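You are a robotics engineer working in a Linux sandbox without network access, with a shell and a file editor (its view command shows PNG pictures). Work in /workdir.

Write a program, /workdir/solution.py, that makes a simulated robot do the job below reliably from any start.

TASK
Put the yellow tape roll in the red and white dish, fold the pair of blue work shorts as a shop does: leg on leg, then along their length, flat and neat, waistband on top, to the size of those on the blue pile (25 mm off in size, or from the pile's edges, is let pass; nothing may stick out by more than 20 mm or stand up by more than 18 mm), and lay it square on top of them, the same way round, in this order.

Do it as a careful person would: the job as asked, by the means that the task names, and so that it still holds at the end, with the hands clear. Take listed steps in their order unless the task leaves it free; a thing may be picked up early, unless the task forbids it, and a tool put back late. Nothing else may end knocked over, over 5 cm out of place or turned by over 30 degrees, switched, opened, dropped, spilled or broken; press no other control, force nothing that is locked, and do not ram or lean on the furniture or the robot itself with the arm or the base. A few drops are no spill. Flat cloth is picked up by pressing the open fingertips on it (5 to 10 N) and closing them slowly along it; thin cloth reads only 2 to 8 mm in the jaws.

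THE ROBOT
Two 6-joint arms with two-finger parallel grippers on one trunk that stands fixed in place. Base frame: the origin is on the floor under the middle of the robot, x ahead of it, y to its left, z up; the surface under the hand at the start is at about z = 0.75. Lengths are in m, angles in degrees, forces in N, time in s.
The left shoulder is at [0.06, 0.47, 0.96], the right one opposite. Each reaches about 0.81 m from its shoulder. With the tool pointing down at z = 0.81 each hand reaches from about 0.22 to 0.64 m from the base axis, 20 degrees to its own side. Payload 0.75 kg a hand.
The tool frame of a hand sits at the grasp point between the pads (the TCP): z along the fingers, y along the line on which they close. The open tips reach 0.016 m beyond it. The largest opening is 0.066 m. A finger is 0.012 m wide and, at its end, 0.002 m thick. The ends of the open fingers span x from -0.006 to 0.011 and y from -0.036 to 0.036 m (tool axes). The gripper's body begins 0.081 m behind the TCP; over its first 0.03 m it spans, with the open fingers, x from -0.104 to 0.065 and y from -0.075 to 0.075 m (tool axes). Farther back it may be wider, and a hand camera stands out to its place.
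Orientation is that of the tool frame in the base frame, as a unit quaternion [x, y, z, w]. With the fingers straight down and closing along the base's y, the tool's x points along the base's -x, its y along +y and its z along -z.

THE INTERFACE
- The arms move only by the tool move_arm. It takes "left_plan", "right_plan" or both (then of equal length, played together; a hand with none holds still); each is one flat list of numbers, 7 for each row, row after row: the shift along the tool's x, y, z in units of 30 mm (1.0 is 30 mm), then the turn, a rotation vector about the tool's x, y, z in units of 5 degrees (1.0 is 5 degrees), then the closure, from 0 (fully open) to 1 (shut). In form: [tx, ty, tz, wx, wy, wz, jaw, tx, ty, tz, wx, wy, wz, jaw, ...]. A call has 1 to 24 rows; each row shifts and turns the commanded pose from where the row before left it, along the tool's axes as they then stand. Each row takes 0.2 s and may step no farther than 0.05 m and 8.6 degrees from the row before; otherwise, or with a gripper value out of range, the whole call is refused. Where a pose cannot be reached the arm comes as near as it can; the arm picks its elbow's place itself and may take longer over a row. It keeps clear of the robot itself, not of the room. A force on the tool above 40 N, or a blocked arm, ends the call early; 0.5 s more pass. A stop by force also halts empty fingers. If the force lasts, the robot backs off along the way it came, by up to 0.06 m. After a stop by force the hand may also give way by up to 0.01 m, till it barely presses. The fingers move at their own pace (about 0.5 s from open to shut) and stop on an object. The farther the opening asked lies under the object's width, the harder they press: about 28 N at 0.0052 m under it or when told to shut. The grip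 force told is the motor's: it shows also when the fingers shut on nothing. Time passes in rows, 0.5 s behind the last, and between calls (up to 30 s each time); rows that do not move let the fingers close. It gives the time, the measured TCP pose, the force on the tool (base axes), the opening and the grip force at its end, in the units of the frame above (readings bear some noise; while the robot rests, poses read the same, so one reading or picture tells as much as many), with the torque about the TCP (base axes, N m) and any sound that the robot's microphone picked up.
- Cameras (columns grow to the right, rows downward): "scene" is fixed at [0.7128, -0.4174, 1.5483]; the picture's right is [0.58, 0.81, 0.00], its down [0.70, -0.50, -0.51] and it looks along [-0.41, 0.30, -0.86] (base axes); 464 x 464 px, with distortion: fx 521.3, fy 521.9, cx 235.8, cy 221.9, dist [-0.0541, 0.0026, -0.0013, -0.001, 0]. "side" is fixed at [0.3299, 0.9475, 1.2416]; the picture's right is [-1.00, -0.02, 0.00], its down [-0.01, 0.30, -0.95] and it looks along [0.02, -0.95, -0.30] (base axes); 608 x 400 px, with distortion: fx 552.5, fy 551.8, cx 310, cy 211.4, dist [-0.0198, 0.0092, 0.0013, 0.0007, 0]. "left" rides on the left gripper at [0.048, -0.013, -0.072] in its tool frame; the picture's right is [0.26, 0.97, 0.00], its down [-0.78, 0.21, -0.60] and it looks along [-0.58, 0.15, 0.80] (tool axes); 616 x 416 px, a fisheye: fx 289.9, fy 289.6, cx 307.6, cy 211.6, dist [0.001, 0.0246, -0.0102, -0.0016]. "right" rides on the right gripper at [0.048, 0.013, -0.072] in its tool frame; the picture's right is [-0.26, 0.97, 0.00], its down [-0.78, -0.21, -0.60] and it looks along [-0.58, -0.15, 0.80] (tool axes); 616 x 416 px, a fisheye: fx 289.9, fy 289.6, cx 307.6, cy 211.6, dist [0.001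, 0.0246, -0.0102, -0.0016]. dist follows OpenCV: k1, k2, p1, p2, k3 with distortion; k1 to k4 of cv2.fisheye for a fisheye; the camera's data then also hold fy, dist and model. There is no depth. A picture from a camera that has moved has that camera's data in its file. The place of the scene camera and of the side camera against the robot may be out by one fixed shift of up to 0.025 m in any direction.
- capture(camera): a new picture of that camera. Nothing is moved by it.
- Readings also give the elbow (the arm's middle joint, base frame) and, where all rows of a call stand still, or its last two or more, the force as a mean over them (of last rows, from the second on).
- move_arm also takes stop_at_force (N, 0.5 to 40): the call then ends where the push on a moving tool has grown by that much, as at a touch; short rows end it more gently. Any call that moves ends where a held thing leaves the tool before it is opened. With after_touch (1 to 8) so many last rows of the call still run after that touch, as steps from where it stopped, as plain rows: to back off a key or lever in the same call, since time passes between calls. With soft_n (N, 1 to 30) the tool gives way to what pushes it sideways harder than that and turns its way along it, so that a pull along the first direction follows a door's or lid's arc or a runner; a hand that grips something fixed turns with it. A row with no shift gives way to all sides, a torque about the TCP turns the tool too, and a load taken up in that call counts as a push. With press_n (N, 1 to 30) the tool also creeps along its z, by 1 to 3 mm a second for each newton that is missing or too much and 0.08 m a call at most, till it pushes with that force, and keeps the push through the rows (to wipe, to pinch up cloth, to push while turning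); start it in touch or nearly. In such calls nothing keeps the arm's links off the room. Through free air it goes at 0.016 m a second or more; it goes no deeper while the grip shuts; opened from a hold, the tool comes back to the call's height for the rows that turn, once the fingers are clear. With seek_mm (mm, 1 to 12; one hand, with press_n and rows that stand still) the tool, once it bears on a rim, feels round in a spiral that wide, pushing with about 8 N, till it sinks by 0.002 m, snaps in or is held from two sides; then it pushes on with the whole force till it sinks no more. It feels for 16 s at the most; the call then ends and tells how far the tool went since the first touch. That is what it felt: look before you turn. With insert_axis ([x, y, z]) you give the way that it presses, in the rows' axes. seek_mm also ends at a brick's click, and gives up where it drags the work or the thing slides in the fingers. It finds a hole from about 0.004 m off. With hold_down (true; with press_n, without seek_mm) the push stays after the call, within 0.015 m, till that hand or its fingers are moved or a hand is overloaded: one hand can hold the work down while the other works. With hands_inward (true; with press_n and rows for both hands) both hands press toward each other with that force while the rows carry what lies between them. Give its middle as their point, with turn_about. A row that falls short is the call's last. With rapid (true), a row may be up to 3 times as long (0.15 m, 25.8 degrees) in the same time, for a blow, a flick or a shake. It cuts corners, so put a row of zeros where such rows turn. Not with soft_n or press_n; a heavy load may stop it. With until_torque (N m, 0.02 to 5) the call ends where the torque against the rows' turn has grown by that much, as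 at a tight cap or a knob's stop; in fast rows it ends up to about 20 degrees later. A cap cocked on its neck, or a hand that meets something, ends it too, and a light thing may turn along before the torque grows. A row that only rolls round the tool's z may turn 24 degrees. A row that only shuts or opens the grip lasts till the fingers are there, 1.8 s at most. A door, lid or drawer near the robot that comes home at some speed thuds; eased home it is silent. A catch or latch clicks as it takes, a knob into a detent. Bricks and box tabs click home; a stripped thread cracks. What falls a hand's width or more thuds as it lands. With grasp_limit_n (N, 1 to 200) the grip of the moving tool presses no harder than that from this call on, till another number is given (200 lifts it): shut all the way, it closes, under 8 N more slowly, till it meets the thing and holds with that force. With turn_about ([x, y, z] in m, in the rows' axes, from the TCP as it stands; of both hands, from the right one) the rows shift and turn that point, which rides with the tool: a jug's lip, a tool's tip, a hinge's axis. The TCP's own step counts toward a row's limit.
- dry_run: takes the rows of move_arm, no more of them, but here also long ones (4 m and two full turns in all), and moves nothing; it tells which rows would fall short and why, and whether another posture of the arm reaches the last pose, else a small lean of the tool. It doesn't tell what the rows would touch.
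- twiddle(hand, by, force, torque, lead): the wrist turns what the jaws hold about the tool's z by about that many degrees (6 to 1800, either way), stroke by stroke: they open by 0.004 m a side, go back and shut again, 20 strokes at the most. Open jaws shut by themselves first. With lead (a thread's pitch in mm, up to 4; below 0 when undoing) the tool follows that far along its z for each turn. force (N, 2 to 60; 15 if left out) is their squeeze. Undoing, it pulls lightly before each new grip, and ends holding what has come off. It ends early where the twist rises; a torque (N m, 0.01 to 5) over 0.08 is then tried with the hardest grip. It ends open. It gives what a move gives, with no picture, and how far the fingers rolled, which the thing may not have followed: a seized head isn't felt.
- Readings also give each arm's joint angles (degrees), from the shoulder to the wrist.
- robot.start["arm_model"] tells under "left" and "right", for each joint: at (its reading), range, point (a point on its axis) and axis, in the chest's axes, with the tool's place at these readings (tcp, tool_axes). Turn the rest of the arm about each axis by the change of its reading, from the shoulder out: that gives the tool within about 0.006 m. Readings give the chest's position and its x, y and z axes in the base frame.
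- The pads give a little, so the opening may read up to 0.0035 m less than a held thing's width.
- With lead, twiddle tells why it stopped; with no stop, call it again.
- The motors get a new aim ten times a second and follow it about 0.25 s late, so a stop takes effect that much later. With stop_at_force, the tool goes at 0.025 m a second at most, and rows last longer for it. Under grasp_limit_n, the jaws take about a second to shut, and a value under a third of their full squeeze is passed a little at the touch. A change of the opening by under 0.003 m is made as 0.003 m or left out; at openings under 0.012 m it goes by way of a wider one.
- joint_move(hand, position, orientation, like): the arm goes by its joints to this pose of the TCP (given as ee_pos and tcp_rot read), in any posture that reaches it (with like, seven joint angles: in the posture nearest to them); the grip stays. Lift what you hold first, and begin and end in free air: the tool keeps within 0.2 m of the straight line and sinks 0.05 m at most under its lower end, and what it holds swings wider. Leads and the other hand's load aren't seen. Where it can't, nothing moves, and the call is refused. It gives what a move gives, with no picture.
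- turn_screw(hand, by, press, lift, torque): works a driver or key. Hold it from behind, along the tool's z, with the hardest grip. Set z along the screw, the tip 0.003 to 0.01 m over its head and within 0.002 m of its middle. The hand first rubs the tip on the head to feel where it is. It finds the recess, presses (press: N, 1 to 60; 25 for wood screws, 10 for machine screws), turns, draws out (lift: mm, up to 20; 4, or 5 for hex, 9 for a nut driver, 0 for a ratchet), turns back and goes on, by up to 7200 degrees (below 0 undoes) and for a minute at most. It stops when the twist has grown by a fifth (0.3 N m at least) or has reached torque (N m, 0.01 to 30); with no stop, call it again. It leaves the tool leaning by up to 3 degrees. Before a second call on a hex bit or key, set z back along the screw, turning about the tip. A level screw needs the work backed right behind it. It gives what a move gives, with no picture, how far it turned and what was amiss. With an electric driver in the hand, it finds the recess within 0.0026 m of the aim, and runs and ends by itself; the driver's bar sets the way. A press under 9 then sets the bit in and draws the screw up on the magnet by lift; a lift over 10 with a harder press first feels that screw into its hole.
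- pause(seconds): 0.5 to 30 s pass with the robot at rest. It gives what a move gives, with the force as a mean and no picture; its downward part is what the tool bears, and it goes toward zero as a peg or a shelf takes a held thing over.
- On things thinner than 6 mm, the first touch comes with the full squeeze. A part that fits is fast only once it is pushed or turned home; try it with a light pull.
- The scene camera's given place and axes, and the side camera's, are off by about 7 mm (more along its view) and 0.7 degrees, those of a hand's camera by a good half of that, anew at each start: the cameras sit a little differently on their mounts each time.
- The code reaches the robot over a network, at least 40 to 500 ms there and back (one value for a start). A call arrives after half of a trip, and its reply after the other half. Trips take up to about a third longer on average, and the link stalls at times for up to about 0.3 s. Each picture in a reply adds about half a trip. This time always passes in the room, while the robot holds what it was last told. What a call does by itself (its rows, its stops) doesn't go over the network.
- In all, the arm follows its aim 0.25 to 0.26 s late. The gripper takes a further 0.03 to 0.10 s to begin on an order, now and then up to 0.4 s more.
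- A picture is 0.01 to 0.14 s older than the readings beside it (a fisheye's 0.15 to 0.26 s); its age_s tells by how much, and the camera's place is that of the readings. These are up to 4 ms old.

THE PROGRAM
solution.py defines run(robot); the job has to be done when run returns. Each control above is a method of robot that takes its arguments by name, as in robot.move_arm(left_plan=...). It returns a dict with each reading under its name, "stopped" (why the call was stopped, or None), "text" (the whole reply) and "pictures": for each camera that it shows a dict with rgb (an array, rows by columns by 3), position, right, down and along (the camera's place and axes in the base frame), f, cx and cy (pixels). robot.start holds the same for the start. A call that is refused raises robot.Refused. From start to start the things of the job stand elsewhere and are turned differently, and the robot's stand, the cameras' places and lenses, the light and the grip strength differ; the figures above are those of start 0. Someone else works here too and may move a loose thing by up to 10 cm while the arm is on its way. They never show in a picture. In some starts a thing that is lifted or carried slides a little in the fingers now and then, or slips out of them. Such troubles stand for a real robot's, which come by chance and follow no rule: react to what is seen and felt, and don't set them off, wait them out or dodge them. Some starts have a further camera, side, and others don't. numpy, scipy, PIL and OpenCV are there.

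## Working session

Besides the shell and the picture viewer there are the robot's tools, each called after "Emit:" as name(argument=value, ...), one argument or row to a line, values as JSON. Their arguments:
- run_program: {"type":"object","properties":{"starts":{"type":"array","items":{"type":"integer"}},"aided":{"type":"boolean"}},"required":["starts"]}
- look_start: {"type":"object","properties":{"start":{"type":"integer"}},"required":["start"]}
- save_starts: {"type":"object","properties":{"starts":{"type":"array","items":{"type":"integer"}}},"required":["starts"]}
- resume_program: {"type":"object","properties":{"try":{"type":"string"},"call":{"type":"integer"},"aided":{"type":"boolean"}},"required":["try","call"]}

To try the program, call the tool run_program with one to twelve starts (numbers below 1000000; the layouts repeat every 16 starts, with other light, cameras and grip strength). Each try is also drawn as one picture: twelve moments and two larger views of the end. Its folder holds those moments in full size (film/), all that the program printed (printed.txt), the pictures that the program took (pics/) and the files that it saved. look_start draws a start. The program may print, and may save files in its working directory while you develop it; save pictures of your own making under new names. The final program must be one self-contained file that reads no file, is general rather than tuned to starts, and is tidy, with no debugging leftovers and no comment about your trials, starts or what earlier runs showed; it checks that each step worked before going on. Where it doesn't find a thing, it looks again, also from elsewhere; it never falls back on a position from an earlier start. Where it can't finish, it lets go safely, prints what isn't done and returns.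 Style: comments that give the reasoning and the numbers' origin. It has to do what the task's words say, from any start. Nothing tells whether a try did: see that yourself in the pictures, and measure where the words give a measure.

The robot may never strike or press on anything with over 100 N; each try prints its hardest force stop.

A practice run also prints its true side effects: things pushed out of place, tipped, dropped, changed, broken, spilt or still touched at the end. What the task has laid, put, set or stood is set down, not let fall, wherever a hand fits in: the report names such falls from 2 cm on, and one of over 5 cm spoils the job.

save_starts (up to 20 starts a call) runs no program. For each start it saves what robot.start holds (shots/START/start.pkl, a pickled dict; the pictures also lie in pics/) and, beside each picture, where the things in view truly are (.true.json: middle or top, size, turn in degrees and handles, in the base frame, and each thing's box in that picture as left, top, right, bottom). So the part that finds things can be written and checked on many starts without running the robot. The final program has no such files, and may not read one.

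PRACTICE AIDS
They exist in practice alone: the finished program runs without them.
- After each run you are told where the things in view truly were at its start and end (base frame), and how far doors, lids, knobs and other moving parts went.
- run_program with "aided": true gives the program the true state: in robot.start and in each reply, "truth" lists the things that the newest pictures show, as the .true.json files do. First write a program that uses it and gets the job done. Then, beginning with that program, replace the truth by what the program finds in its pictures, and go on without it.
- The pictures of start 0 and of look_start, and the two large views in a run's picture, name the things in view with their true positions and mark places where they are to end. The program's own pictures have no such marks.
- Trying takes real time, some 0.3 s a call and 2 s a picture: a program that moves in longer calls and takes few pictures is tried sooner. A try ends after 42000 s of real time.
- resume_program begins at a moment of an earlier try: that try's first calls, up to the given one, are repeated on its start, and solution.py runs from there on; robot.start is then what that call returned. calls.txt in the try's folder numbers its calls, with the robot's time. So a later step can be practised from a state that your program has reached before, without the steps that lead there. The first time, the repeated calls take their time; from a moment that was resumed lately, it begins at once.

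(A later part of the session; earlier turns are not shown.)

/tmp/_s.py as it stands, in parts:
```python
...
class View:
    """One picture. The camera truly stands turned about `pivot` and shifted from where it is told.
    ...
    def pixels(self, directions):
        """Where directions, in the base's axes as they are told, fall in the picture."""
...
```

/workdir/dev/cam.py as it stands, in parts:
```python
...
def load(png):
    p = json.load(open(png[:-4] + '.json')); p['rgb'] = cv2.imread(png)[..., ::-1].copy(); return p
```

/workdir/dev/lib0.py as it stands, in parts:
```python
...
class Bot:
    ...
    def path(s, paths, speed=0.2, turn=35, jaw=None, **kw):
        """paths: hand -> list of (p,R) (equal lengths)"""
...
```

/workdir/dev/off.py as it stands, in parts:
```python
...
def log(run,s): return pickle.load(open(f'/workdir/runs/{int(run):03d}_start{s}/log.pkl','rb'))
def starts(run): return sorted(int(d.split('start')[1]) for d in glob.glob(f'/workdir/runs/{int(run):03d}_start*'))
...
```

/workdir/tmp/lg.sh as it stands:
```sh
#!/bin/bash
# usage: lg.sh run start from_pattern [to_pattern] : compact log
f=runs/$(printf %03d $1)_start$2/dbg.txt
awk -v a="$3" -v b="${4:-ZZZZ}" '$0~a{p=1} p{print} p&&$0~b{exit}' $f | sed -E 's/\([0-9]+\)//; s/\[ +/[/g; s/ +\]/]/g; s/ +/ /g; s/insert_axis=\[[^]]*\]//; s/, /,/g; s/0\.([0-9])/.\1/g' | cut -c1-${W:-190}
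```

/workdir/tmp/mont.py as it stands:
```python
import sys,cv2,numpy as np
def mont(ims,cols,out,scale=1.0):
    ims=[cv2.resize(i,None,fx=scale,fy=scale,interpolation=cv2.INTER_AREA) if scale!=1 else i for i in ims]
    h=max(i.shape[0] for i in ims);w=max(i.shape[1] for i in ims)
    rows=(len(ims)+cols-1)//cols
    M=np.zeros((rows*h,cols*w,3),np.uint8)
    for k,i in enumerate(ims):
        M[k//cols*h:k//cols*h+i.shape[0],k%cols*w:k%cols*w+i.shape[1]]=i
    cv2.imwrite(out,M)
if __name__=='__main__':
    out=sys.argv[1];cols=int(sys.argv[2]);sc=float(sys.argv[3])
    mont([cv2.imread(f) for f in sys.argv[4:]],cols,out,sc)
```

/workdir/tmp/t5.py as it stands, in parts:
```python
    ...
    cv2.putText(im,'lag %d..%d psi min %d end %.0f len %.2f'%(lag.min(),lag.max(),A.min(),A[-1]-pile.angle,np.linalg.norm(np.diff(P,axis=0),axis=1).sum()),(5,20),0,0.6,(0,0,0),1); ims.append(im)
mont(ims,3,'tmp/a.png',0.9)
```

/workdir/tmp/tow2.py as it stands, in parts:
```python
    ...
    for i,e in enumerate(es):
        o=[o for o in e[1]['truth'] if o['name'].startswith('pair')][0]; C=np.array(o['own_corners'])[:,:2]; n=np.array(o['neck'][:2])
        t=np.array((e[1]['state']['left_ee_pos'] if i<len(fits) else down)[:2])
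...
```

```bash
cd /workdir; python - <<'P'
import pickle,collections
c=collections.Counter()
for s in range(12):
    L=pickle.load(open(f'runs/016_start{s}/log.pkl','rb'))
    for e in L:
        if e[0].startswith('move'):
            for k,v in e[1].items():
                if not any(k.endswith(x) for x in ('ee_pos','tcp_rot','contact_force','torque','gripper_width','grip_force','joint angles','elbow')) and k not in('t','pictures','stopped','truth','chest position','chest axes'):
                    c[(e[0],k)]+=1
                    if c[(e[0],k)]==1: print(s,e[0],repr(k),repr(v)[:300])
            if e[1]['stopped']: c[(e[0],e[1]['stopped'][:90])]+=1
for k,v in c.items(): print(v,k)
P
```

```text
0 move survey:652 "left joints allow a turn about the tool's z of" [60.0, -280.0]
0 move survey:652 "right joints allow a turn about the tool's z of" [240.0, -100.0]
0 move find_pile:671 "left joints allow a turn about the tool's z of" [70.0, -280.0]
0 move put_tape_in_dish:752 "right joints allow a turn about the tool's z of" [250.0, -90.0]
0 move pick_tape:718 "right joints allow a turn about the tool's z of" [250.0, -100.0]
0 move pick_tape:722 "right joints allow a turn about the tool's z of" [250.0, -100.0]
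0 move pick_tape:725 "right joints allow a turn about the tool's z of" [250.0, -100.0]
0 move pick_tape:728 'left_mean force' [-1.76, -0.36, 1.01]
0 move pick_tape:728 'right_mean force' [3.25, 0.38, 4.72]
0 move pick_tape:728 "right joints allow a turn about the tool's z of" [250.0, -100.0]
0 move set_tape_down:736 "right joints allow a turn about the tool's z of" [250.0, -100.0]
0 move set_tape_down:740 "right joints allow a turn about the tool's z of" [250.0, -100.0]
0 move set_tape_down:745 "right joints allow a turn about the tool's z of" [250.0, -100.0]
0 move set_tape_down:746 "right joints allow a turn about the tool's z of" [250.0, -100.0]
0 move set_tape_down:746 'stopped in row 1 (right hand)' "the force on the tool changed by as much as was asked; the commanded pose now lies on the row's line, as far along as the tool got"
0 move set_tape_down:747 'left_mean force' [-1.26, -0.52, -1.02]
0 move set_tape_down:747 'right_mean force' [-1.17, -0.9, 0.62]
0 move set_tape_down:747 "right joints allow a turn about the tool's z of" [250.0, -100.0]
0 move put_tape_in_dish:758 "right joints allow a turn about the tool's z of" [250.0, -90.0]
0 move approach:633 "left joints allow a turn about the tool's z of" [130.0, -210.0]
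0 move touch:623 "left joints allow a turn about the tool's z of" [130.0, -210.0]
0 move touch:624 "left joints allow a turn about the tool's z of" [130.0, -210.0]
0 move touch:627 'left_mean force' [1.39, 0.1, 9.81]
0 move touch:627 'right_mean force' [-6.43, -5.53, -4.71]
0 move touch:627 "left joints allow a turn about the tool's z of" [130.0, -210.0]
0 move draw_hem_in:804 "left joints allow a turn about the tool's z of" [170.0, -180.0]
0 move draw_hem_in:805 "left joints allow a turn about the tool's z of" [170.0, -180.0]
0 move find_corner:790 "left joints allow a turn about the tool's z of" [200.0, -140.0]
0 move take_waist:824 "left joints allow a turn about the tool's z of" [210.0, -140.0]
0 move take_waist:827 "left joints allow a turn about the tool's z of" [220.0, -120.0]
0 move take_waist:829 "left joints allow a turn about the tool's z of" [220.0, -120.0]
0 move take_waist:830 'left_mean force' [-9.99, 3.13, 2.58]
0 move take_waist:830 'right_mean force' [-2.38, -2.15, -0.64]
0 move take_waist:830 "left joints allow a turn about the tool's z of" [220.0, -120.0]
0 move find_corner:790 "right joints allow a turn about the tool's z of" [150.0, -200.0]
0 move approach:633 "right joints allow a turn about the tool's z of" [150.0, -190.0]
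0 move touch:624 "right joints allow a turn about the tool's z of" [120.0, -60.0]
0 move touch:627 "right joints allow a turn about the tool's z of" [100.0, -20.0]
0 move pinch:640 'left_mean force' [-5.26, 1.87, 1.69]
0 move pinch:640 'right_mean force' [-2.3, -7.25, 10.14]
0 move pinch:640 "right joints allow a turn about the tool's z of" [100.0, -10.0]
0 move draw_round:877 "left joints allow a turn about the tool's z of" [270.0, -70.0]
0 move draw_round:877 "right joints allow a turn about the tool's z of" [160.0, -190.0]
0 move lay_flap:894 "left joints allow a turn about the tool's z of" [260.0, -80.0]
0 move lay_flap:894 "right joints allow a turn about the tool's z of" [160.0, -180.0]
0 move lay_flap:895 "right joints allow a turn about the tool's z of" [160.0, -180.0]
0 move lay_flap:896 'left_mean force' [-7.69, 5.08, 2.84]
0 move lay_flap:896 'right_mean force' [-0.83, -0.83, -0.33]
0 move lay_flap:896 "left joints allow a turn about the tool's z of" [260.0, -80.0]
0 move lay_flap:896 "right joints allow a turn about the tool's z of" [160.0, -180.0]
0 move lay_flap:898 "left joints allow a turn about the tool's z of" [260.0, -80.0]
0 move lay_flap:898 "right joints allow a turn about the tool's z of" [160.0, -180.0]
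0 move touch:623 "right joints allow a turn about the tool's z of" [260.0, -80.0]
0 move stroke_outward:913 "left joints allow a turn about the tool's z of" [190.0, -160.0]
0 move stroke_outward:913 "right joints allow a turn about the tool's z of" [260.0, -80.0]
0 move stroke_outward:914 "left joints allow a turn about the tool's z of" [180.0, -160.0]
0 move stroke_outward:914 "right joints allow a turn about the tool's z of" [280.0, -60.0]
0 move find_strip:919 "left joints allow a turn about the tool's z of" [180.0, -160.0]
0 move find_strip:919 "right joints allow a turn about the tool's z of" [270.0, -70.0]
0 move pinch:640 "left joints allow a turn about the tool's z of" [140.0, -130.0]
0 move pinch_fold:969 'left_mean force' [-3.26, 4.73, 11.93]
0 move pinch_fold:969 'right_mean force' [-0.7, -0.34, 1.88]
0 move pinch_fold:969 "right joints allow a turn about the tool's z of" [280.0, -70.0]
0 move fold_along_length:982 "left joints allow a turn about the tool's z of" [90.0, -260.0]
0 move fold_along_length:982 "right joints allow a turn about the tool's z of" [190.0, -150.0]
0 move fold_along_length:984 "left joints allow a turn about the tool's z of" [40.0, -300.0]
0 move fold_along_length:984 "right joints allow a turn about the tool's z of" [120.0, -220.0]
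0 move fold_along_length:987 'left_mean force' [11.6, -5.71, -4.55]
0 move fold_along_length:987 'right_mean force' [0.14, -0.54, 2.45]
0 move fold_along_length:987 "right joints allow a turn about the tool's z of" [120.0, -220.0]
0 move fold_along_length:988 "right joints allow a turn about the tool's z of" [130.0, -220.0]
0 move draw_onto_pile:1041 "left joints allow a turn about the tool's z of" [50.0, -290.0]
0 move draw_onto_pile:1041 "right joints allow a turn about the tool's z of" [210.0, -140.0]
0 move draw_onto_pile:1055 "left joints allow a turn about the tool's z of" [20.0, -320.0]
0 move draw_onto_pile:1060 "left joints allow a turn about the tool's z of" [40.0, -300.0]
0 move draw_onto_pile:1062 'left_mean force' [-1.85, -1.94, -1.24]
0 move draw_onto_pile:1062 'right_mean force' [2.28, 2.64, -1.26]
0 move draw_onto_pile:1062 "left joints allow a turn about the tool's z of" [40.0, -300.0]
0 move draw_onto_pile:1063 "left joints allow a turn about the tool's z of" [50.0, -300.0]
0 move _body:1164 "left joints allow a turn about the tool's z of" [60.0, -280.0]
0 move touch:627 'stops so far' '1, the hardest at 40 N'
0 move touch:627 'stopped in row 4 (left hand)' 'the force on the tool passed its limit at 40 N (the readings are from after the stop); the commanded pose is now the measured one'
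0 move pat:1071 "left joints allow a turn about the tool's z of" [130.0, -210.0]
0 move pat:1071 'stops so far' '1, the hardest at 40 N'
0 move approach:633 'stops so far' '1, the hardest at 40 N'
0 move touch:624 'stops so far' '1, the hardest at 40 N'
0 move _body:1168 "left joints allow a turn about the tool's z of" [160.0, -180.0]
0 move _body:1168 'stops so far' '1, the hardest at 40 N'
1 move pick_tape:723 "right joints allow a turn about the tool's z of" [240.0, -110.0]
1 move draw_round:877 'right hand out of reach, approached as far as the arm can' 'row 5 (row 5: the arm is stretched; short by 0.009 m and 0.0 degrees)'
1 move lay_flap:894 'left hand out of reach, approached as far as the arm can' 'row 9 (row 9: the arm is stretched; short by 0.014 m and 3.0 degrees)'
1 move lay_flap:895 "left joints allow a turn about the tool's z of" [240.0, -100.0]
1 move pinch:640 'stopped in row 2 (left hand)' 'the held thing left the tool; the commanded pose is now the measured one'
1 move fold_along_length:984 'stopped in row 10 (left hand)' 'the held thing left the tool; the commanded pose is now the measured one'
1 move pat:1071 'stopped in row 1 (left hand)' 'the force on the tool passed its limit at 47 N (the readings are from after the stop); the commanded pose is now the measured one'
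2 move take_waist:833 "left joints allow a turn about the tool's z of" [210.0, -130.0]
2 move approach:633 'right hand out of reach, approached as far as the arm can' "row 2 (row 2: the arm would meet the robot's body; short by 0.008 m and 0.0 degrees)"
2 move touch:627 'right hand out of reach, approached as far as the arm can' "row 2 (row 2: the arm would meet the robot's body; short by 0.0 m and 0.0 degrees)"
2 move pinch:640 'right hand out of reach, approached as far as the arm can' "row 1 (row 1: the arm would meet the robot's body; short by 0.0 m and 0.0 degrees)"
2 move pinch_fold:969 "left joints allow a turn about the tool's z of" [210.0, -130.0]
4 move draw_onto_pile:1061 "left joints allow a turn about the tool's z of" [40.0, -300.0]
5 move touch:627 'stopped in row 3 (left hand)' 'the force on the tool passed its limit at 40 N (the readings are from after the stop); the commanded pose is now the measured one'
6 move pinch:640 'stopped in row 2 (right hand)' 'the held thing left the tool; the commanded pose is now the measured one'
7 move touch:627 'left hand out of reach, approached as far as the arm can' "row 2 (row 2: the arm would meet the robot's body; short by 0.0 m and 0.0 degrees)"
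24 ('move survey:652', "left joints allow a turn about the tool's z of")
24 ('move survey:652', "right joints allow a turn about the tool's z of")
24 ('move find_pile:671', "left joints allow a turn about the tool's z of")
12 ('move put_tape_in_dish:752', "right joints allow a turn about the tool's z of")
24 ('move pick_tape:718', "right joints allow a turn about the tool's z of")
12 ('move pick_tape:722', "right joints allow a turn about the tool's z of")
12 ('move pick_tape:725', "right joints allow a turn about the tool's z of")
12 ('move pick_tape:728', 'left_mean force')
12 ('move pick_tape:728', 'right_mean force')
12 ('move pick_tape:728', "right joints allow a turn about the tool's z of")
12 ('move set_tape_down:736', "right joints allow a turn about the tool's z of")
12 ('move set_tape_down:740', "right joints allow a turn about the tool's z of")
12 ('move set_tape_down:745', "right joints allow a turn about the tool's z of")
12 ('move set_tape_down:746', "right joints allow a turn about the tool's z of")
6 ('move set_tape_down:746', 'stopped in row 1 (right hand)')
6 ('move set_tape_down:746', 'stopped in row 1 (right hand): the force on the tool changed by as much as was asked; the ')
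12 ('move set_tape_down:747', 'left_mean force')
12 ('move set_tape_down:747', 'right_mean force')
12 ('move set_tape_down:747', "right joints allow a turn about the tool's z of")
12 ('move put_tape_in_dish:758', "right joints allow a turn about the tool's z of")
61 ('move approach:633', "left joints allow a turn about the tool's z of")
71 ('move touch:623', "left joints allow a turn about the tool's z of")
76 ('move touch:624', "left joints allow a turn about the tool's z of")
147 ('move touch:627', 'left_mean force')
147 ('move touch:627', 'right_mean force')
115 ('move touch:627', "left joints allow a turn about the tool's z of")
12 ('move draw_hem_in:804', "left joints allow a turn about the tool's z of")
12 ('move draw_hem_in:805', "left joints allow a turn about the tool's z of")
15 ('move find_corner:790', "left joints allow a turn about the tool's z of")
15 ('move take_waist:824', "left joints allow a turn about the tool's z of")
15 ('move take_waist:827', "left joints allow a turn about the tool's z of")
15 ('move take_waist:829', "left joints allow a turn about the tool's z of")
15 ('move take_waist:830', 'left_mean force')
15 ('move take_waist:830', 'right_mean force')
15 ('move take_waist:830', "left joints allow a turn about the tool's z of")
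12 ('move find_corner:790', "right joints allow a turn about the tool's z of")
55 ('move approach:633', "right joints allow a turn about the tool's z of")
55 ('move touch:624', "right joints allow a turn about the tool's z of")
62 ('move touch:627', "right joints allow a turn about the tool's z of")
28 ('move pinch:640', 'left_mean force')
28 ('move pinch:640', 'right_mean force')
82 ('move pinch:640', "right joints allow a turn about the tool's z of")
15 ('move draw_round:877', "left joints allow a turn about the tool's z of")
15 ('move draw_round:877', "right joints allow a turn about the tool's z of")
12 ('move lay_flap:894', "left joints allow a turn about the tool's z of")
12 ('move lay_flap:894', "right joints allow a turn about the tool's z of")
15 ('move lay_flap:895', "right joints allow a turn about the tool's z of")
12 ('move lay_flap:896', 'left_mean force')
12 ('move lay_flap:896', 'right_mean force')
12 ('move lay_flap:896', "left joints allow a turn about the tool's z of")
12 ('move lay_flap:896', "right joints allow a turn about the tool's z of")
12 ('move lay_flap:898', "left joints allow a turn about the tool's z of")
12 ('move lay_flap:898', "right joints allow a turn about the tool's z of")
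32 ('move touch:623', "right joints allow a turn about the tool's z of")
60 ('move stroke_outward:913', "left joints allow a turn about the tool's z of")
120 ('move stroke_outward:913', "right joints allow a turn about the tool's z of")
12 ('move stroke_outward:914', "left joints allow a turn about the tool's z of")
24 ('move stroke_outward:914', "right joints allow a turn about the tool's z of")
14 ('move find_strip:919', "left joints allow a turn about the tool's z of")
14 ('move find_strip:919', "right joints allow a turn about the tool's z of")
43 ('move pinch:640', "left joints allow a turn about the tool's z of")
9 ('move pinch_fold:969', 'left_mean force')
9 ('move pinch_fold:969', 'right_mean force')
8 ('move pinch_fold:969', "right joints allow a turn about the tool's z of")
15 ('move fold_along_length:982', "left joints allow a turn about the tool's z of")
15 ('move fold_along_length:982', "right joints allow a turn about the tool's z of")
11 ('move fold_along_length:984', "left joints allow a turn about the tool's z of")
11 ('move fold_along_length:984', "right joints allow a turn about the tool's z of")
11 ('move fold_along_length:987', 'left_mean force')
11 ('move fold_along_length:987', 'right_mean force')
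11 ('move fold_along_length:987', "right joints allow a turn about the tool's z of")
11 ('move fold_along_length:988', "right joints allow a turn about the tool's z of")
11 ('move draw_onto_pile:1041', "left joints allow a turn about the tool's z of")
11 ('move draw_onto_pile:1041', "right joints allow a turn about the tool's z of")
54 ('move draw_onto_pile:1055', "left joints allow a turn about the tool's z of")
11 ('move draw_onto_pile:1060', "left joints allow a turn about the tool's z of")
11 ('move draw_onto_pile:1062', 'left_mean force')
11 ('move draw_onto_pile:1062', 'right_mean force')
11 ('move draw_onto_pile:1062', "left joints allow a turn about the tool's z of")
11 ('move draw_onto_pile:1063', "left joints allow a turn about the tool's z of")
11 ('move _body:1164', "left joints allow a turn about the tool's z of")
13 ('move touch:627', 'stops so far')
2 ('move touch:627', 'stopped in row 4 (left hand)')
2 ('move touch:627', 'stopped in row 4 (left hand): the force on the tool passed its limit at 40 N (the readings')
22 ('move pat:1071', "left joints allow a turn about the tool's z of")
7 ('move pat:1071', 'stops so far')
3 ('move approach:633', 'stops so far')
3 ('move touch:624', 'stops so far')
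11 ('move _body:1168', "left joints allow a turn about the tool's z of")
4 ('move _body:1168', 'stops so far')
5 ('move pick_tape:723', "right joints allow a turn about the tool's z of")
3 ('move draw_round:877', 'right hand out of reach, approached as far as the arm can')
3 ('move lay_flap:894', 'left hand out of reach, approached as far as the arm can')
8 ('move lay_flap:895', "left joints allow a turn about the tool's z of")
2 ('move pinch:640', 'stopped in row 2 (left hand)')
2 ('move pinch:640', 'stopped in row 2 (left hand): the held thing left the tool; the commanded pose is now the ')
1 ('move fold_along_length:984', 'stopped in row 10 (left hand)')
1 ('move fold_along_length:984', 'stopped in row 10 (left hand): the held thing left the tool; the commanded pose is now the')
1 ('move pat:1071', 'stopped in row 1 (left hand)')
1 ('move pat:1071', 'stopped in row 1 (left hand): the force on the tool passed its limit at 47 N (the readings')
3 ('move take_waist:833', "left joints allow a turn about the tool's z of")
1 ('move approach:633', 'right hand out of reach, approached as far as the arm can')
4 ('move touch:627', 'right hand out of reach, approached as far as the arm can')
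12 ('move pinch:640', 'right hand out of reach, approached as far as the arm can')
4 ('move pinch_fold:969', "left joints allow a turn about the tool's z of")
3 ('move draw_onto_pile:1061', "left joints allow a turn about the tool's z of")
1 ('move touch:627', 'stopped in row 3 (left hand)')
1 ('move touch:627', 'stopped in row 3 (left hand): the force on the tool passed its limit at 40 N (the readings')
1 ('move pinch:640', 'stopped in row 2 (right hand)')
1 ('move pinch:640', 'stopped in row 2 (right hand): the held thing left the tool; the commanded pose is now the')
1 ('move touch:627', 'left hand out of reach, approached as far as the arm can')
```

```bash
cd /workdir; for s in 2 8 3; do echo "== $s"; W=150 tmp/lg.sh 16 $s "find_corner:790 move L" "find_corner:790 move R" | grep -v "cap left" ; done; for s in 0 1 2 3 4 5 6 7 8 9 10 11; do grep -m1 "cap right find_corner" runs/016_start$s/dbg.txt | sed -E 's/.*corners//' | cut -c1-112; grep -m1 "take_waist:830" runs/016_start$s/dbg.txt | sed -E 's/.*n=1//'; done
```

```text
== 2
 36 t=38.6 find_corner:790 move L n=14 p=[.658 .229 .872] d=[-6 -3 -3] F=[-16 3 1] w=.0660 g=0 
 fit WAIST_CORNER guess [.697 .219] 9.8 -> [.694 .222] 11.7 seen .20 left w=[1.4 -1.8 1.3] dp=[0. -0. -0.]
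 38 t=39.8 take_waist:824 move L n=2 p=[.674 .226 .8] d=[-3 0 -1] F=[-15 4 5] w=.0660 g=0 
 39 t=4.6 touch:624 move L n=1 p=[.677 .225 .787] d=[0 -1 2] F=[-19 5 9] w=.0660 g=0 
 40 t=42.0 touch:627 grip L n=4 p=[.678 .225 .787] d=[1 -1 2] F=[-16 6 7] w=.0660 g=0 press_n=3  
 41 t=44.0 take_waist:827 move L n=7 p=[.694 .17 .786] d=[5 5 2] F=[-22 11 9] w=.0660 g=0 press_n=3  
 42 t=45.4 take_waist:829 move L n=1 p=[.696 .166 .791] d=[2 -4 4] F=[-19 7 2] w=.0000 g=18 
 43 t=46.2 take_waist:830 shut L n=1 p=[.697 .166 .791] d=[3 -4 5] F=[-17 6 3] w=.0000 g=19 
 44 t=47.2 take_waist:833 move L n=2 p=[.682 .219 .816] d=[5 -6 1] F=[19 -6 -7] w=.0660 g=0 
 45 t=48.3 find_corner:790 move L n=2 p=[.676 .235 .876] d=[2 -2 2] F=[19 -4 -4] w=.0660 g=0 
 fit WAIST_CORNER guess [.686 .222] 11.7 -> [.69 .215] 7.4 seen .20 left w=[1.6 -1.8 1.3] dp=[-0. 0. -0.]
 47 t=49.8 take_waist:824 move L n=3 p=[.672 .223 .807] d=[-1 3 6] F=[-9 3 4] w=.0660 g=0 
 48 t=5.6 touch:623 settle L n=1 p=[.672 .22 .799] d=[-1 0 -2] F=[-15 4 4] w=.0660 g=0 
 49 t=51.4 touch:624 move L n=1 p=[.675 .218 .788] d=[1 -1 3] F=[-19 5 6] w=.0660 g=0 
 50 t=52.8 touch:627 grip L n=4 p=[.676 .218 .788] d=[2 -2 3] F=[-16 4 9] w=.0660 g=0 press_n=4  
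 51 t=54.9 take_waist:827 move L n=7 p=[.687 .165 .787] d=[6 5 3] F=[-20 9 6] w=.0660 g=0 press_n=4  
 52 t=56.2 take_waist:829 move L n=1 p=[.69 .16 .794] d=[3 -5 7] F=[-18 6 3] w=.0034 g=23 
 53 t=57.0 take_waist:830 shut L n=1 p=[.691 .16 .794] d=[3 -5 7] F=[-16 5 3] w=.0034 g=24 
 54 t=59.4 find_corner:790 move R n=9 p=[.258 .097 .862] d=[4 -5 -7] F=[-6 -21 -1] w=.0660 g=0 
== 8
 36 t=42.7 find_corner:790 move L n=14 p=[.653 .227 .874] d=[-7 -4 -1] F=[-15 3 2] w=.0660 g=0 
 fit WAIST_CORNER guess [.692 .23] 15.5 -> [.695 .231] 16.2 seen .23 left w=[3.8 -.4 0.] dp=[-0. -0. 0.]
 38 t=44.1 take_waist:824 move L n=2 p=[.675 .234 .8] d=[-2 0 -1] F=[-15 4 4] w=.0660 g=0 
 39 t=45.0 touch:624 move L n=1 p=[.679 .233 .793] d=[1 -1 8] F=[-16 4 9] w=.0660 g=0 
 40 t=46.5 touch:627 grip L n=4 p=[.679 .232 .793] d=[1 -1 8] F=[-15 4 7] w=.0659 g=0 press_n=3  
 41 t=48.6 take_waist:827 move L n=7 p=[.699 .182 .794] d=[4 7 9] F=[-20 10 9] w=.0660 g=0 press_n=3  
 42 t=49.5 take_waist:829 move L n=1 p=[.701 .179 .798] d=[1 -3 4] F=[-20 5 4] w=.0000 g=33 
 43 t=5.4 take_waist:830 shut L n=1 p=[.701 .179 .798] d=[2 -3 5] F=[-19 6 4] w=.0000 g=32 
 44 t=51.5 take_waist:833 move L n=2 p=[.682 .229 .817] d=[4 -5 2] F=[18 -4 -5] w=.0660 g=0 
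 45 t=52.6 find_corner:790 move L n=2 p=[.677 .243 .877] d=[3 -2 2] F=[17 -3 -3] w=.0660 g=0 
 fit WAIST_CORNER guess [.696 .218] 11.2 -> [.699 .214] 7.9 seen .22 left w=[4. -.3 0.] dp=[-0. 0. 0.]
 47 t=54.2 take_waist:824 move L n=3 p=[.681 .224 .804] d=[-1 5 4] F=[-16 3 5] w=.0660 g=0 
 48 t=55.2 touch:623 settle L n=1 p=[.682 .218 .8] d=[-1 -1 -1] F=[-16 6 4] w=.0660 g=0 
 49 t=56.1 touch:624 move L n=1 p=[.684 .217 .794] d=[2 -2 10] F=[-19 7 12] w=.0659 g=0 
 50 t=57.6 touch:627 grip L n=4 p=[.684 .217 .794] d=[2 -3 10] F=[-9 4 8] w=.0659 g=0 press_n=4  
 51 t=59.1 touch:627 grip L n=4 p=[.685 .217 .794] d=[2 -3 0] F=[-10 6 9] w=.0659 g=0 press_n=4  
 52 t=6.5 touch:627 grip L n=4 p=[.685 .217 .794] d=[2 -3 0] F=[-9 3 10] w=.0659 g=0 press_n=4  
 53 t=62.0 touch:627 grip L n=4 p=[.685 .217 .794] d=[2 -3 0] F=[-12 4 8] w=.0659 g=0 press_n=4  
 54 t=63.5 touch:627 grip L n=4 p=[.685 .217 .794] d=[2 -3 0] F=[-12 4 9] w=.0659 g=0 press_n=4  
 55 t=65.6 take_waist:827 move L n=7 p=[.697 .167 .795] d=[7 8 11] F=[-23 11 9] w=.0660 g=0 press_n=4  
 56 t=67.0 take_waist:829 move L n=1 p=[.701 .163 .802] d=[4 -4 7] F=[-23 8 4] w=.0000 g=26 
 57 t=67.9 take_waist:830 shut L n=1 p=[.701 .163 .803] d=[4 -4 7] F=[-21 7 4] w=.0000 g=26 
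 58 t=69.1 take_waist:833 move L n=2 p=[.688 .213 .818] d=[5 -6 3] F=[20 -6 -6] w=.0657 g=0 
 59 t=7.2 find_corner:790 move L n=2 p=[.684 .23 .878] d=[3 -2 4] F=[19 -4 -4] w=.0657 g=0 
 fit WAIST_CORNER guess [.691 .222] 7.9 -> [.69 .225] 9.3 seen .21 left w=[4. -.3 0.] dp=[0. -0. 0.]
 61 t=71.8 take_waist:824 move L n=3 p=[.676 .233 .811] d=[3 3 10] F=[4 1 2] w=.0657 g=0 
 62 t=72.7 touch:623 settle L n=1 p=[.674 .229 .801] d=[0 -1 0] F=[3 -1 3] w=.0657 g=0 
 63 t=73.6 touch:624 move L n=1 p=[.674 .23 .794] d=[0 0 9] F=[-15 7 16] w=.0656 g=0 
 64 t=75.1 touch:627 grip L n=4 p=[.674 .23 .793] d=[0 0 9] F=[-2 2 10] w=.0651 g=0 press_n=5  
 65 t=77.2 take_waist:827 move L n=7 p=[.685 .179 .794] d=[1 9 10] F=[-18 9 7] w=.0657 g=1 press_n=5  
 66 t=78.1 take_waist:829 move L n=1 p=[.681 .177 .796] d=[-3 -1 1] F=[-8 3 -2] w=.0015 g=33 
 67 t=79.0 take_waist:830 shut L n=1 p=[.681 .178 .796] d=[-3 -1 2] F=[-8 2 -2] w=.0015 g=32 
 68 t=81.7 find_corner:790 move R n=9 p=[.255 .092 .86] d=[3 -5 -8] F=[-6 -22 -2] w=.0657 g=0 
== 3
 36 t=48.5 find_corner:790 move L n=14 p=[.653 .221 .871] d=[-7 -3 -4] F=[-14 3 1] w=.0660 g=0 
 fit WAIST_CORNER guess [.689 .235] 19.4 -> [.689 .236] 19.8 seen .20 left w=[2.7 .6 -.1] dp=[0. -0. 0.]
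 38 t=5.4 take_waist:824 move L n=2 p=[.675 .237 .806] d=[3 -1 5] F=[4 0 2] w=.0660 g=0 
 39 t=51.4 touch:623 settle L n=1 p=[.672 .237 .799] d=[0 0 -1] F=[3 0 3] w=.0660 g=0 
 40 t=52.4 touch:624 move L n=1 p=[.672 .237 .791] d=[0 0 6] F=[-6 3 11] w=.0660 g=0 
 41 t=54.0 touch:627 grip L n=4 p=[.672 .237 .791] d=[0 0 6] F=[-1 1 7] w=.0653 g=0 press_n=3  
 42 t=56.3 take_waist:827 move L n=7 p=[.692 .189 .792] d=[-1 8 7] F=[-15 6 5] w=.0660 g=0 press_n=3  
 43 t=57.5 take_waist:829 move L n=1 p=[.688 .189 .791] d=[-4 1 0] F=[-5 1 1] w=.0014 g=33 
 44 t=58.5 take_waist:830 shut L n=1 p=[.688 .189 .793] d=[-3 0 1] F=[-5 0 -5] w=.0014 g=33 
 45 t=61.1 find_corner:790 move R n=9 p=[.249 .092 .862] d=[0 -5 -6] F=[-6 -19 -1] w=.0656 g=0 
 [[0.218, 0.108, 0.752], [0.223, -0.298, 0.754], [0.703, -0.179, 0.755], [0.685, 0.173, 0.789]] top 0.801 neck [
 p=[0.675 0.158 0.789] d=[ 0 -3  5] F=[-9  3  3] w=0.0036 g=17  
 [[0.217, 0.127, 0.752], [0.223, -0.298, 0.754], [0.703, -0.179, 0.755], [0.693, 0.16, 0.785]] top 0.801 neck [0
 p=[0.689 0.168 0.795] d=[ 1 -3  5] F=[-15   5   3] w=0.0020 g=33  
 [[0.215, 0.114, 0.752], [0.223, -0.298, 0.754], [0.703, -0.179, 0.755], [0.688, 0.148, 0.784]] top 0.807 neck [
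 p=[0.697 0.166 0.791] d=[ 3 -4  5] F=[-17   6   3] w=0.0000 g=19  
 [[0.216, 0.111, 0.753], [0.223, -0.298, 0.754], [0.703, -0.179, 0.755], [0.677, 0.18, 0.796]] top 0.8 neck [0.7
 p=[0.688 0.189 0.793] d=[-3  0  1] F=[-5  0 -5] w=0.0014 g=33  
 [[0.218, 0.107, 0.752], [0.223, -0.298, 0.754], [0.703, -0.179, 0.755], [0.682, 0.16, 0.781]] top 0.798 neck [0
 p=[0.679 0.165 0.79 ] d=[-2 -2  3] F=[-11   3   1] w=0.0027 g=27  
 [[0.22, 0.112, 0.752], [0.223, -0.298, 0.754], [0.703, -0.179, 0.755], [0.688, 0.168, 0.787]] top 0.807 neck [0
 p=[0.674 0.165 0.791] d=[-1 -4  9] F=[-2  0 -2] w=0.0019 g=33  
 [[0.22, 0.115, 0.752], [0.223, -0.298, 0.754], [0.703, -0.179, 0.755], [0.689, 0.171, 0.785]] top 0.803 neck [0
 p=[0.675 0.161 0.787] d=[0 0 7] F=[-16   6   1] w=0.0040 g=30  
 [[0.206, 0.123, 0.752], [0.223, -0.298, 0.754], [0.703, -0.179, 0.755], [0.676, 0.168, 0.792]] top 0.798 neck [
 p=[0.669 0.153 0.782] d=[-1 -2  6] F=[-7  3  1] w=0.0025 g=33  
 [[0.209, 0.116, 0.752], [0.226, -0.298, 0.753], [0.704, -0.173, 0.756], [0.643, 0.169, 0.816]] top 0.817 neck [
 p=[0.701 0.179 0.798] d=[ 2 -3  5] F=[-19   6   4] w=0.0000 g=32  
 [[0.212, 0.118, 0.752], [0.223, -0.298, 0.754], [0.703, -0.179, 0.755], [0.684, 0.163, 0.776]] top 0.797 neck [
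 p=[0.679 0.166 0.782] d=[-2 -2 -1] F=[-2  0  0] w=0.0032 g=28  
 [[0.216, 0.107, 0.752], [0.223, -0.298, 0.754], [0.703, -0.179, 0.755], [0.685, 0.152, 0.775]] top 0.798 neck [
 p=[0.68  0.155 0.78 ] d=[-1 -4  1] F=[-8  2  1] w=0.0032 g=31  
 [[0.218, 0.106, 0.752], [0.223, -0.298, 0.754], [0.703, -0.179, 0.755], [0.685, 0.158, 0.782]] top 0.799 neck [
 p=[0.684 0.168 0.791] d=[-1 -2  5] F=[-13   5   0] w=0.0026 g=22  
```

```bash
cd /workdir; python - <<'P'
import sys; sys.path.insert(0,'dev'); sys.path.insert(0,'tmp')
from off import *
from mont import mont
ims=[]
for s in (4,9,11):
    L=log(16,s)
    for name,box in (('cap left gripped',(150,60,470,330)),('cap left find_strip',(150,30,470,300)),('cap side fold2',None),('cap right pat',None)):
        es=[e for e in L if e[0].startswith(name)]
        if not es: ims.append(np.zeros((405,480,3),np.uint8)); continue
        e=es[-1]; cam=name.split()[1]; im=cv2.cvtColor(np.asarray(e[1]['pictures'][cam]['rgb']),cv2.COLOR_RGB2BGR)
        if box is None or 'strip' in name:
            o=[o for o in e[1]['truth'] if o['name'].startswith('pair')][0]; st=e[1]['state']
            v=View(cam,e[1]['pictures'][cam],np.zeros(6),np.ones(6))
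            p=v.pixels(np.array(o['own_corners'][3])-v.told).astype(int); r=50 if cam=='right' else 80
            im=cv2.getRectSubPix(im,(int(r*2*480/405),r*2),(float(p[0]),float(p[1])))
        else: im=im[box[1]:box[3],box[0]:box[2]]
        im=cv2.resize(im,(480,405),interpolation=cv2.INTER_CUBIC)
        if cam!='side': im=cv2.rotate(im,cv2.ROTATE_180) if False else im
        cv2.putText(im,f'{s} {name[4:]}',(5,25),0,0.7,(0,255,255),2); ims.append(im)
mont(ims,4,'tmp/a.png',0.85)
P
```

```text
(no output)
```

View /workdir/tmp/a.png

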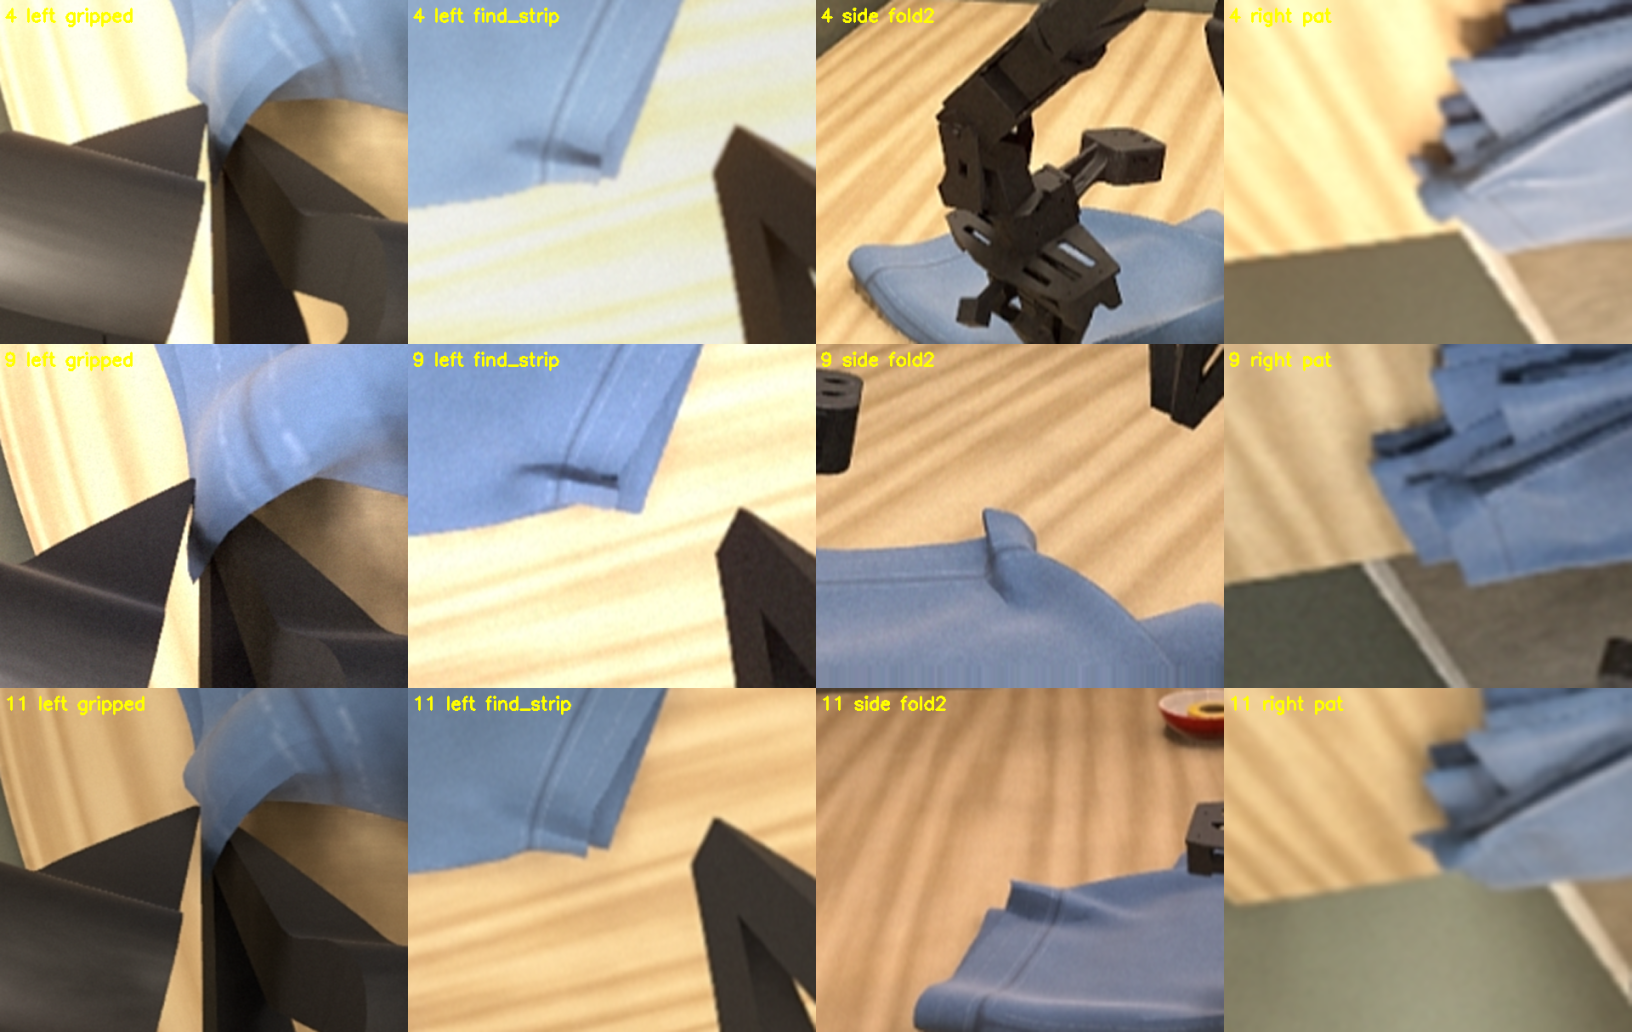

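```bash
cd /workdir; ls runs | sed 's/_.*//' | sort | uniq -c | tr '\n' ' '; echo; python - <<'P'
import sys; sys.path.insert(0,'dev')
from off import *
np.set_printoptions(precision=3)
for run in (10,11,12,13,14,15):
  for s in starts(run):
    try: L=log(run,s)
    except Exception: continue
    out=[]
    for e in L:
        if e[0].startswith('cap'):
            o=[o for o in e[1].get('truth',[]) if o['name'].startswith('pair')]
            if o and 'own_corners' in o[0]:
                t='%d/%d'%(round((o[0]['own_corners'][3][2]-0.75)*1000),round((o[0]['top_z']-0.75)*1000))
                tag=e[0].split()[2].split(':')[0][:8]
                if not out or not out[-1].endswith(' '+t): out.append(tag+' '+t)
    print(run,s,', '.join(out[-7:]))
P
```

```text
      1 002       1 003       1 004       3 005       7 006       6 007      12 008      12 009      12 010       1 011       1 012      10 013      12 014       6 015      12 016 
10 0 before 17/93, at 17/99, over 43/98, over 42/98, placed 48/65, placed 48/66, end 47/64
10 1 pivoted 118/255, down 47/47, released 17/41, pinched2 23/33, hung 14/283, down2 29/73, fold2 26/71
10 2 down 24/37, released 16/39, fold1 16/30, pinched2 18/38, hung 13/282, down2 35/43, fold2 36/39
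10 3 held 22/57, before 5/220, before 6/220, at 21/228, over 31/233, placed 44/85, end 40/82
10 4 held 16/45, before 17/96, at 21/99, over 45/101, placed 48/68, placed 48/67, end 47/66
10 5 down 37/46, released 16/38, fold1 15/38, pinched2 16/30, hung 5/290, down2 11/74, fold2 10/72
10 6 down 34/47, released 16/45, fold1 16/42, pinched2 18/38, hung 10/287, down2 51/73, fold2 43/68
10 7 before 85/248, before 87/248, at 97/251, over 94/245, over 96/245, placed 49/85, end 41/85
10 8 before 23/79, before 23/80, at 27/85, over 56/87, over 55/87, placed 64/81, end 59/79
10 9 before 19/127, at 18/132, over 50/128, over 49/128, placed 58/80, placed 57/80, end 59/78
10 10 slid 9/35, scoop 12/35, scooped 34/35, pinched 33/35, end 6/36
10 11 hung 2/273, hung 1/273, down2 14/58, fold2 12/57, pack 9/55, pack 9/56, end 12/53
13 0 0 11/18
13 1 0 11/18
13 2 0 11/18
13 3 0 11/18
13 5 0 11/18
13 6 0 11/18
13 9 0 11/18
13 12 0 11/18
13 13 0 11/18
13 14 0 11/18
14 0 survey 11/18
14 1 survey 11/18
14 2 survey 11/18
14 3 survey 11/18
14 4 survey 11/18
14 5 survey 11/18
14 6 survey 11/18
14 7 survey 11/18
14 8 survey 11/18
14 9 survey 11/18
14 13 survey 11/18
14 14 survey 11/18
15 0 survey 11/18
15 5 survey 11/18
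15 10 survey 11/18
15 13 survey 11/18
15 14 survey 11/18
15 15 survey 11/18
```

```bash
cd /workdir; python tmp/tow.py 16 4,9,11 | cut -c1-190; python tmp/tow2.py | tail -5
```

```text
== start 4 pile [0.237 0.678] 2.0
scene fold2        org [0.47  0.312] a -53.5 tcp [0.395 0.237 0.801] own [ 0.016 -0.105] res [[-47, 15], [17, -23], [27, 10], [19, 12], [-16, -15]] top 0.798
right watch_tow:10 org [0.466 0.335] a -53.0 tcp [0.393 0.239 0.853] own [ 0.032 -0.116] res [[-47, 14], [16, -24], [29, 11], [18, 13], [-16, -14]] top 0.854
right watch_tow:10 org [0.608 0.405] a -78.3 tcp [0.502 0.349 0.857] own [ 0.034 -0.114] res [[-47, 14], [15, -24], [30, 12], [18, 12], [-16, -14]] top 0.856
right watch_tow:10 org [0.64  0.548] a -67.0 tcp [0.558 0.483 0.854] own [ 0.028 -0.101] res [[-46, 14], [16, -26], [28, 12], [17, 13], [-14, -13]] top 0.853
right watch_tow:10 org [0.482 0.69 ] a -29.2 tcp [0.461 0.602 0.853] own [ 0.025 -0.088] res [[-42, 16], [15, -28], [26, 12], [12, 15], [-12, -14]] top 0.851
right watch_tow:10 org [0.363 0.701] a -8.1 tcp [0.373 0.607 0.857] own [ 0.023 -0.092] res [[-40, 18], [16, -25], [24, 10], [12, 12], [-12, -16]] top 0.856
right placed       org [0.241 0.692] a 7.5 tcp [0.295 0.639 0.957] own [ 0.047 -0.059] res [[-19, -8], [-3, -14], [20, 16], [7, 13], [-5, -7]] top 0.816
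left end           org [0.24  0.692] a 7.6 tcp [0.406 0.534 1.075] own [ 0.143 -0.179] res [[-19, -9], [-3, -14], [21, 17], [6, 15], [-5, -7]] top 0.813
   in pile frame minus ideal [[16, 25], [32, 21], [41, 61], [27, 58], [-1, 34]]
== start 9 pile [0.22  0.695] 1.0
scene fold2        org [0.542 0.314] a -71.8 tcp [0.457 0.275 0.799] own [ 0.012 -0.092] res [[-21, 4], [5, 3], [24, 1], [5, 8], [-13, -16]] top 0.804
right watch_tow:10 org [0.543 0.335] a -71.1 tcp [0.459 0.274 0.856] own [ 0.03 -0.1 ] res [[-21, 1], [5, 4], [23, 3], [5, 8], [-12, -16]] top 0.865
right watch_tow:10 org [0.629 0.453] a -77.4 tcp [0.537 0.402 0.852] own [ 0.03  -0.101] res [[-20, 0], [5, 4], [23, 2], [4, 9], [-11, -15]] top 0.861
right watch_tow:10 org [0.533 0.633] a -43.3 tcp [0.496 0.547 0.855] own [ 0.032 -0.088] res [[-19, 1], [8, 7], [19, 1], [1, 8], [-10, -16]] top 0.863
right watch_tow:10 org [0.36  0.717] a -11.1 tcp [0.367 0.623 0.858] own [ 0.024 -0.091] res [[-14, 7], [11, 9], [13, -3], [0, 6], [-9, -19]] top 0.867
right watch_tow:10 org [0.253 0.686] a 9.1 tcp [0.281 0.587 0.856] own [ 0.012 -0.103] res [[-11, 12], [11, 13], [10, -3], [-1, 3], [-10, -24]] top 0.866
right watch_tow:10 org [0.153 0.493] a 51.2 tcp [0.243 0.438 0.857] own [ 0.013 -0.104] res [[-12, 13], [10, 17], [19, -7], [-3, 1], [-13, -24]] top 0.866
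right watch_tow:10 org [0.129 0.565] a 34.3 tcp [0.206 0.517 0.853] own [ 0.036 -0.083] res [[-13, 10], [5, 7], [21, -2], [-1, 3], [-12, -19]] top 0.862
right placed       org [0.189 0.734] a -2.1 tcp [0.266 0.653 0.953] own [ 0.079 -0.078] res [[-12, 5], [5, 8], [19, -1], [-3, 5], [-9, -17]] top 0.819
left end           org [0.189 0.734] a -2.3 tcp [0.381 0.55  1.075] own [ 0.199 -0.177] res [[-12, 5], [6, 8], [19, -1], [-5, 4], [-9, -17]] top 0.819
   in pile frame minus ideal [[-60, 34], [-42, 36], [-23, 22], [-46, 29], [-40, 8]]
== start 11 pile [0.326 0.704] -4.0
scene fold2        org [0.329 0.347] a -26.0 tcp [0.321 0.259 0.804] own [ 0.031 -0.083] res [[-32, -17], [-3, -13], [32, 16], [14, 17], [-11, -4]] top 0.811
right watch_tow:10 org [0.318 0.369] a -26.2 tcp [0.318 0.261 0.855] own [ 0.048 -0.097] res [[-32, -18], [-3, -13], [31, 17], [14, 17], [-10, -3]] top 0.866
right watch_tow:10 org [0.506 0.439] a -65.4 tcp [0.442 0.35  0.854] own [ 0.055 -0.096] res [[-33, -18], [-3, -13], [32, 17], [14, 17], [-10, -2]] top 0.865
right watch_tow:10 org [0.653 0.485] a -82.0 tcp [0.575 0.426 0.852] own [ 0.047 -0.086] res [[-32, -21], [-2, -13], [29, 17], [12, 19], [-8, -2]] top 0.862
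right watch_tow:10 org [0.637 0.64 ] a -55.5 tcp [0.598 0.559 0.848] own [ 0.044 -0.078] res [[-30, -19], [-1, -11], [28, 16], [11, 18], [-8, -3]] top 0.858
right watch_tow:10 org [0.461 0.725] a -19.1 tcp [0.473 0.637 0.856] own [ 0.041 -0.08 ] res [[-22, -14], [-1, -4], [21, 10], [10, 15], [-8, -7]] top 0.866
right placed       org [0.314 0.733] a 2.6 tcp [0.377 0.661 0.956] own [ 0.06  -0.075] res [[-20, -15], [-3, -4], [25, 14], [4, 15], [-7, -10]] top 0.82
left end           org [0.314 0.733] a 2.5 tcp [0.476 0.542 1.077] own [ 0.154 -0.198] res [[-19, -14], [-3, -3], [25, 13], [4, 14], [-7, -10]] top 0.816
   in pile frame minus ideal [[3, 37], [18, 50], [28, 77], [8, 76], [-22, 49]]
(4, 9, 11) [124.208   0.192] [ 5.2 -2.1 -2.4  1.3  3.   5.1 -4.7 -0.9  3.1  3.9 -1.8 -1.5  2.6 -1.2 -7.   0.1  3. ]
(4,) [127.93    0.171] [ 1.6 -3.4 -1.2  3.   2.2]
(9,) [123.47    0.201] [ 5.5 -5.3 -1.7  2.2  1.9 -0.7  0.2]
(11,) [122.619   0.183] [ 1.9 -0.9 -5.5  2.   4.4]
(6,) [143.611   0.083] [-1.6 -2.4  0.7  3.4]
```

```bash
cd /workdir; N=400 python tmp/rect.py tmp/a.png 5 16 4,11 "watch_tow" 0.76 0.5 0.36 0.42
```

```text
(no output)
```

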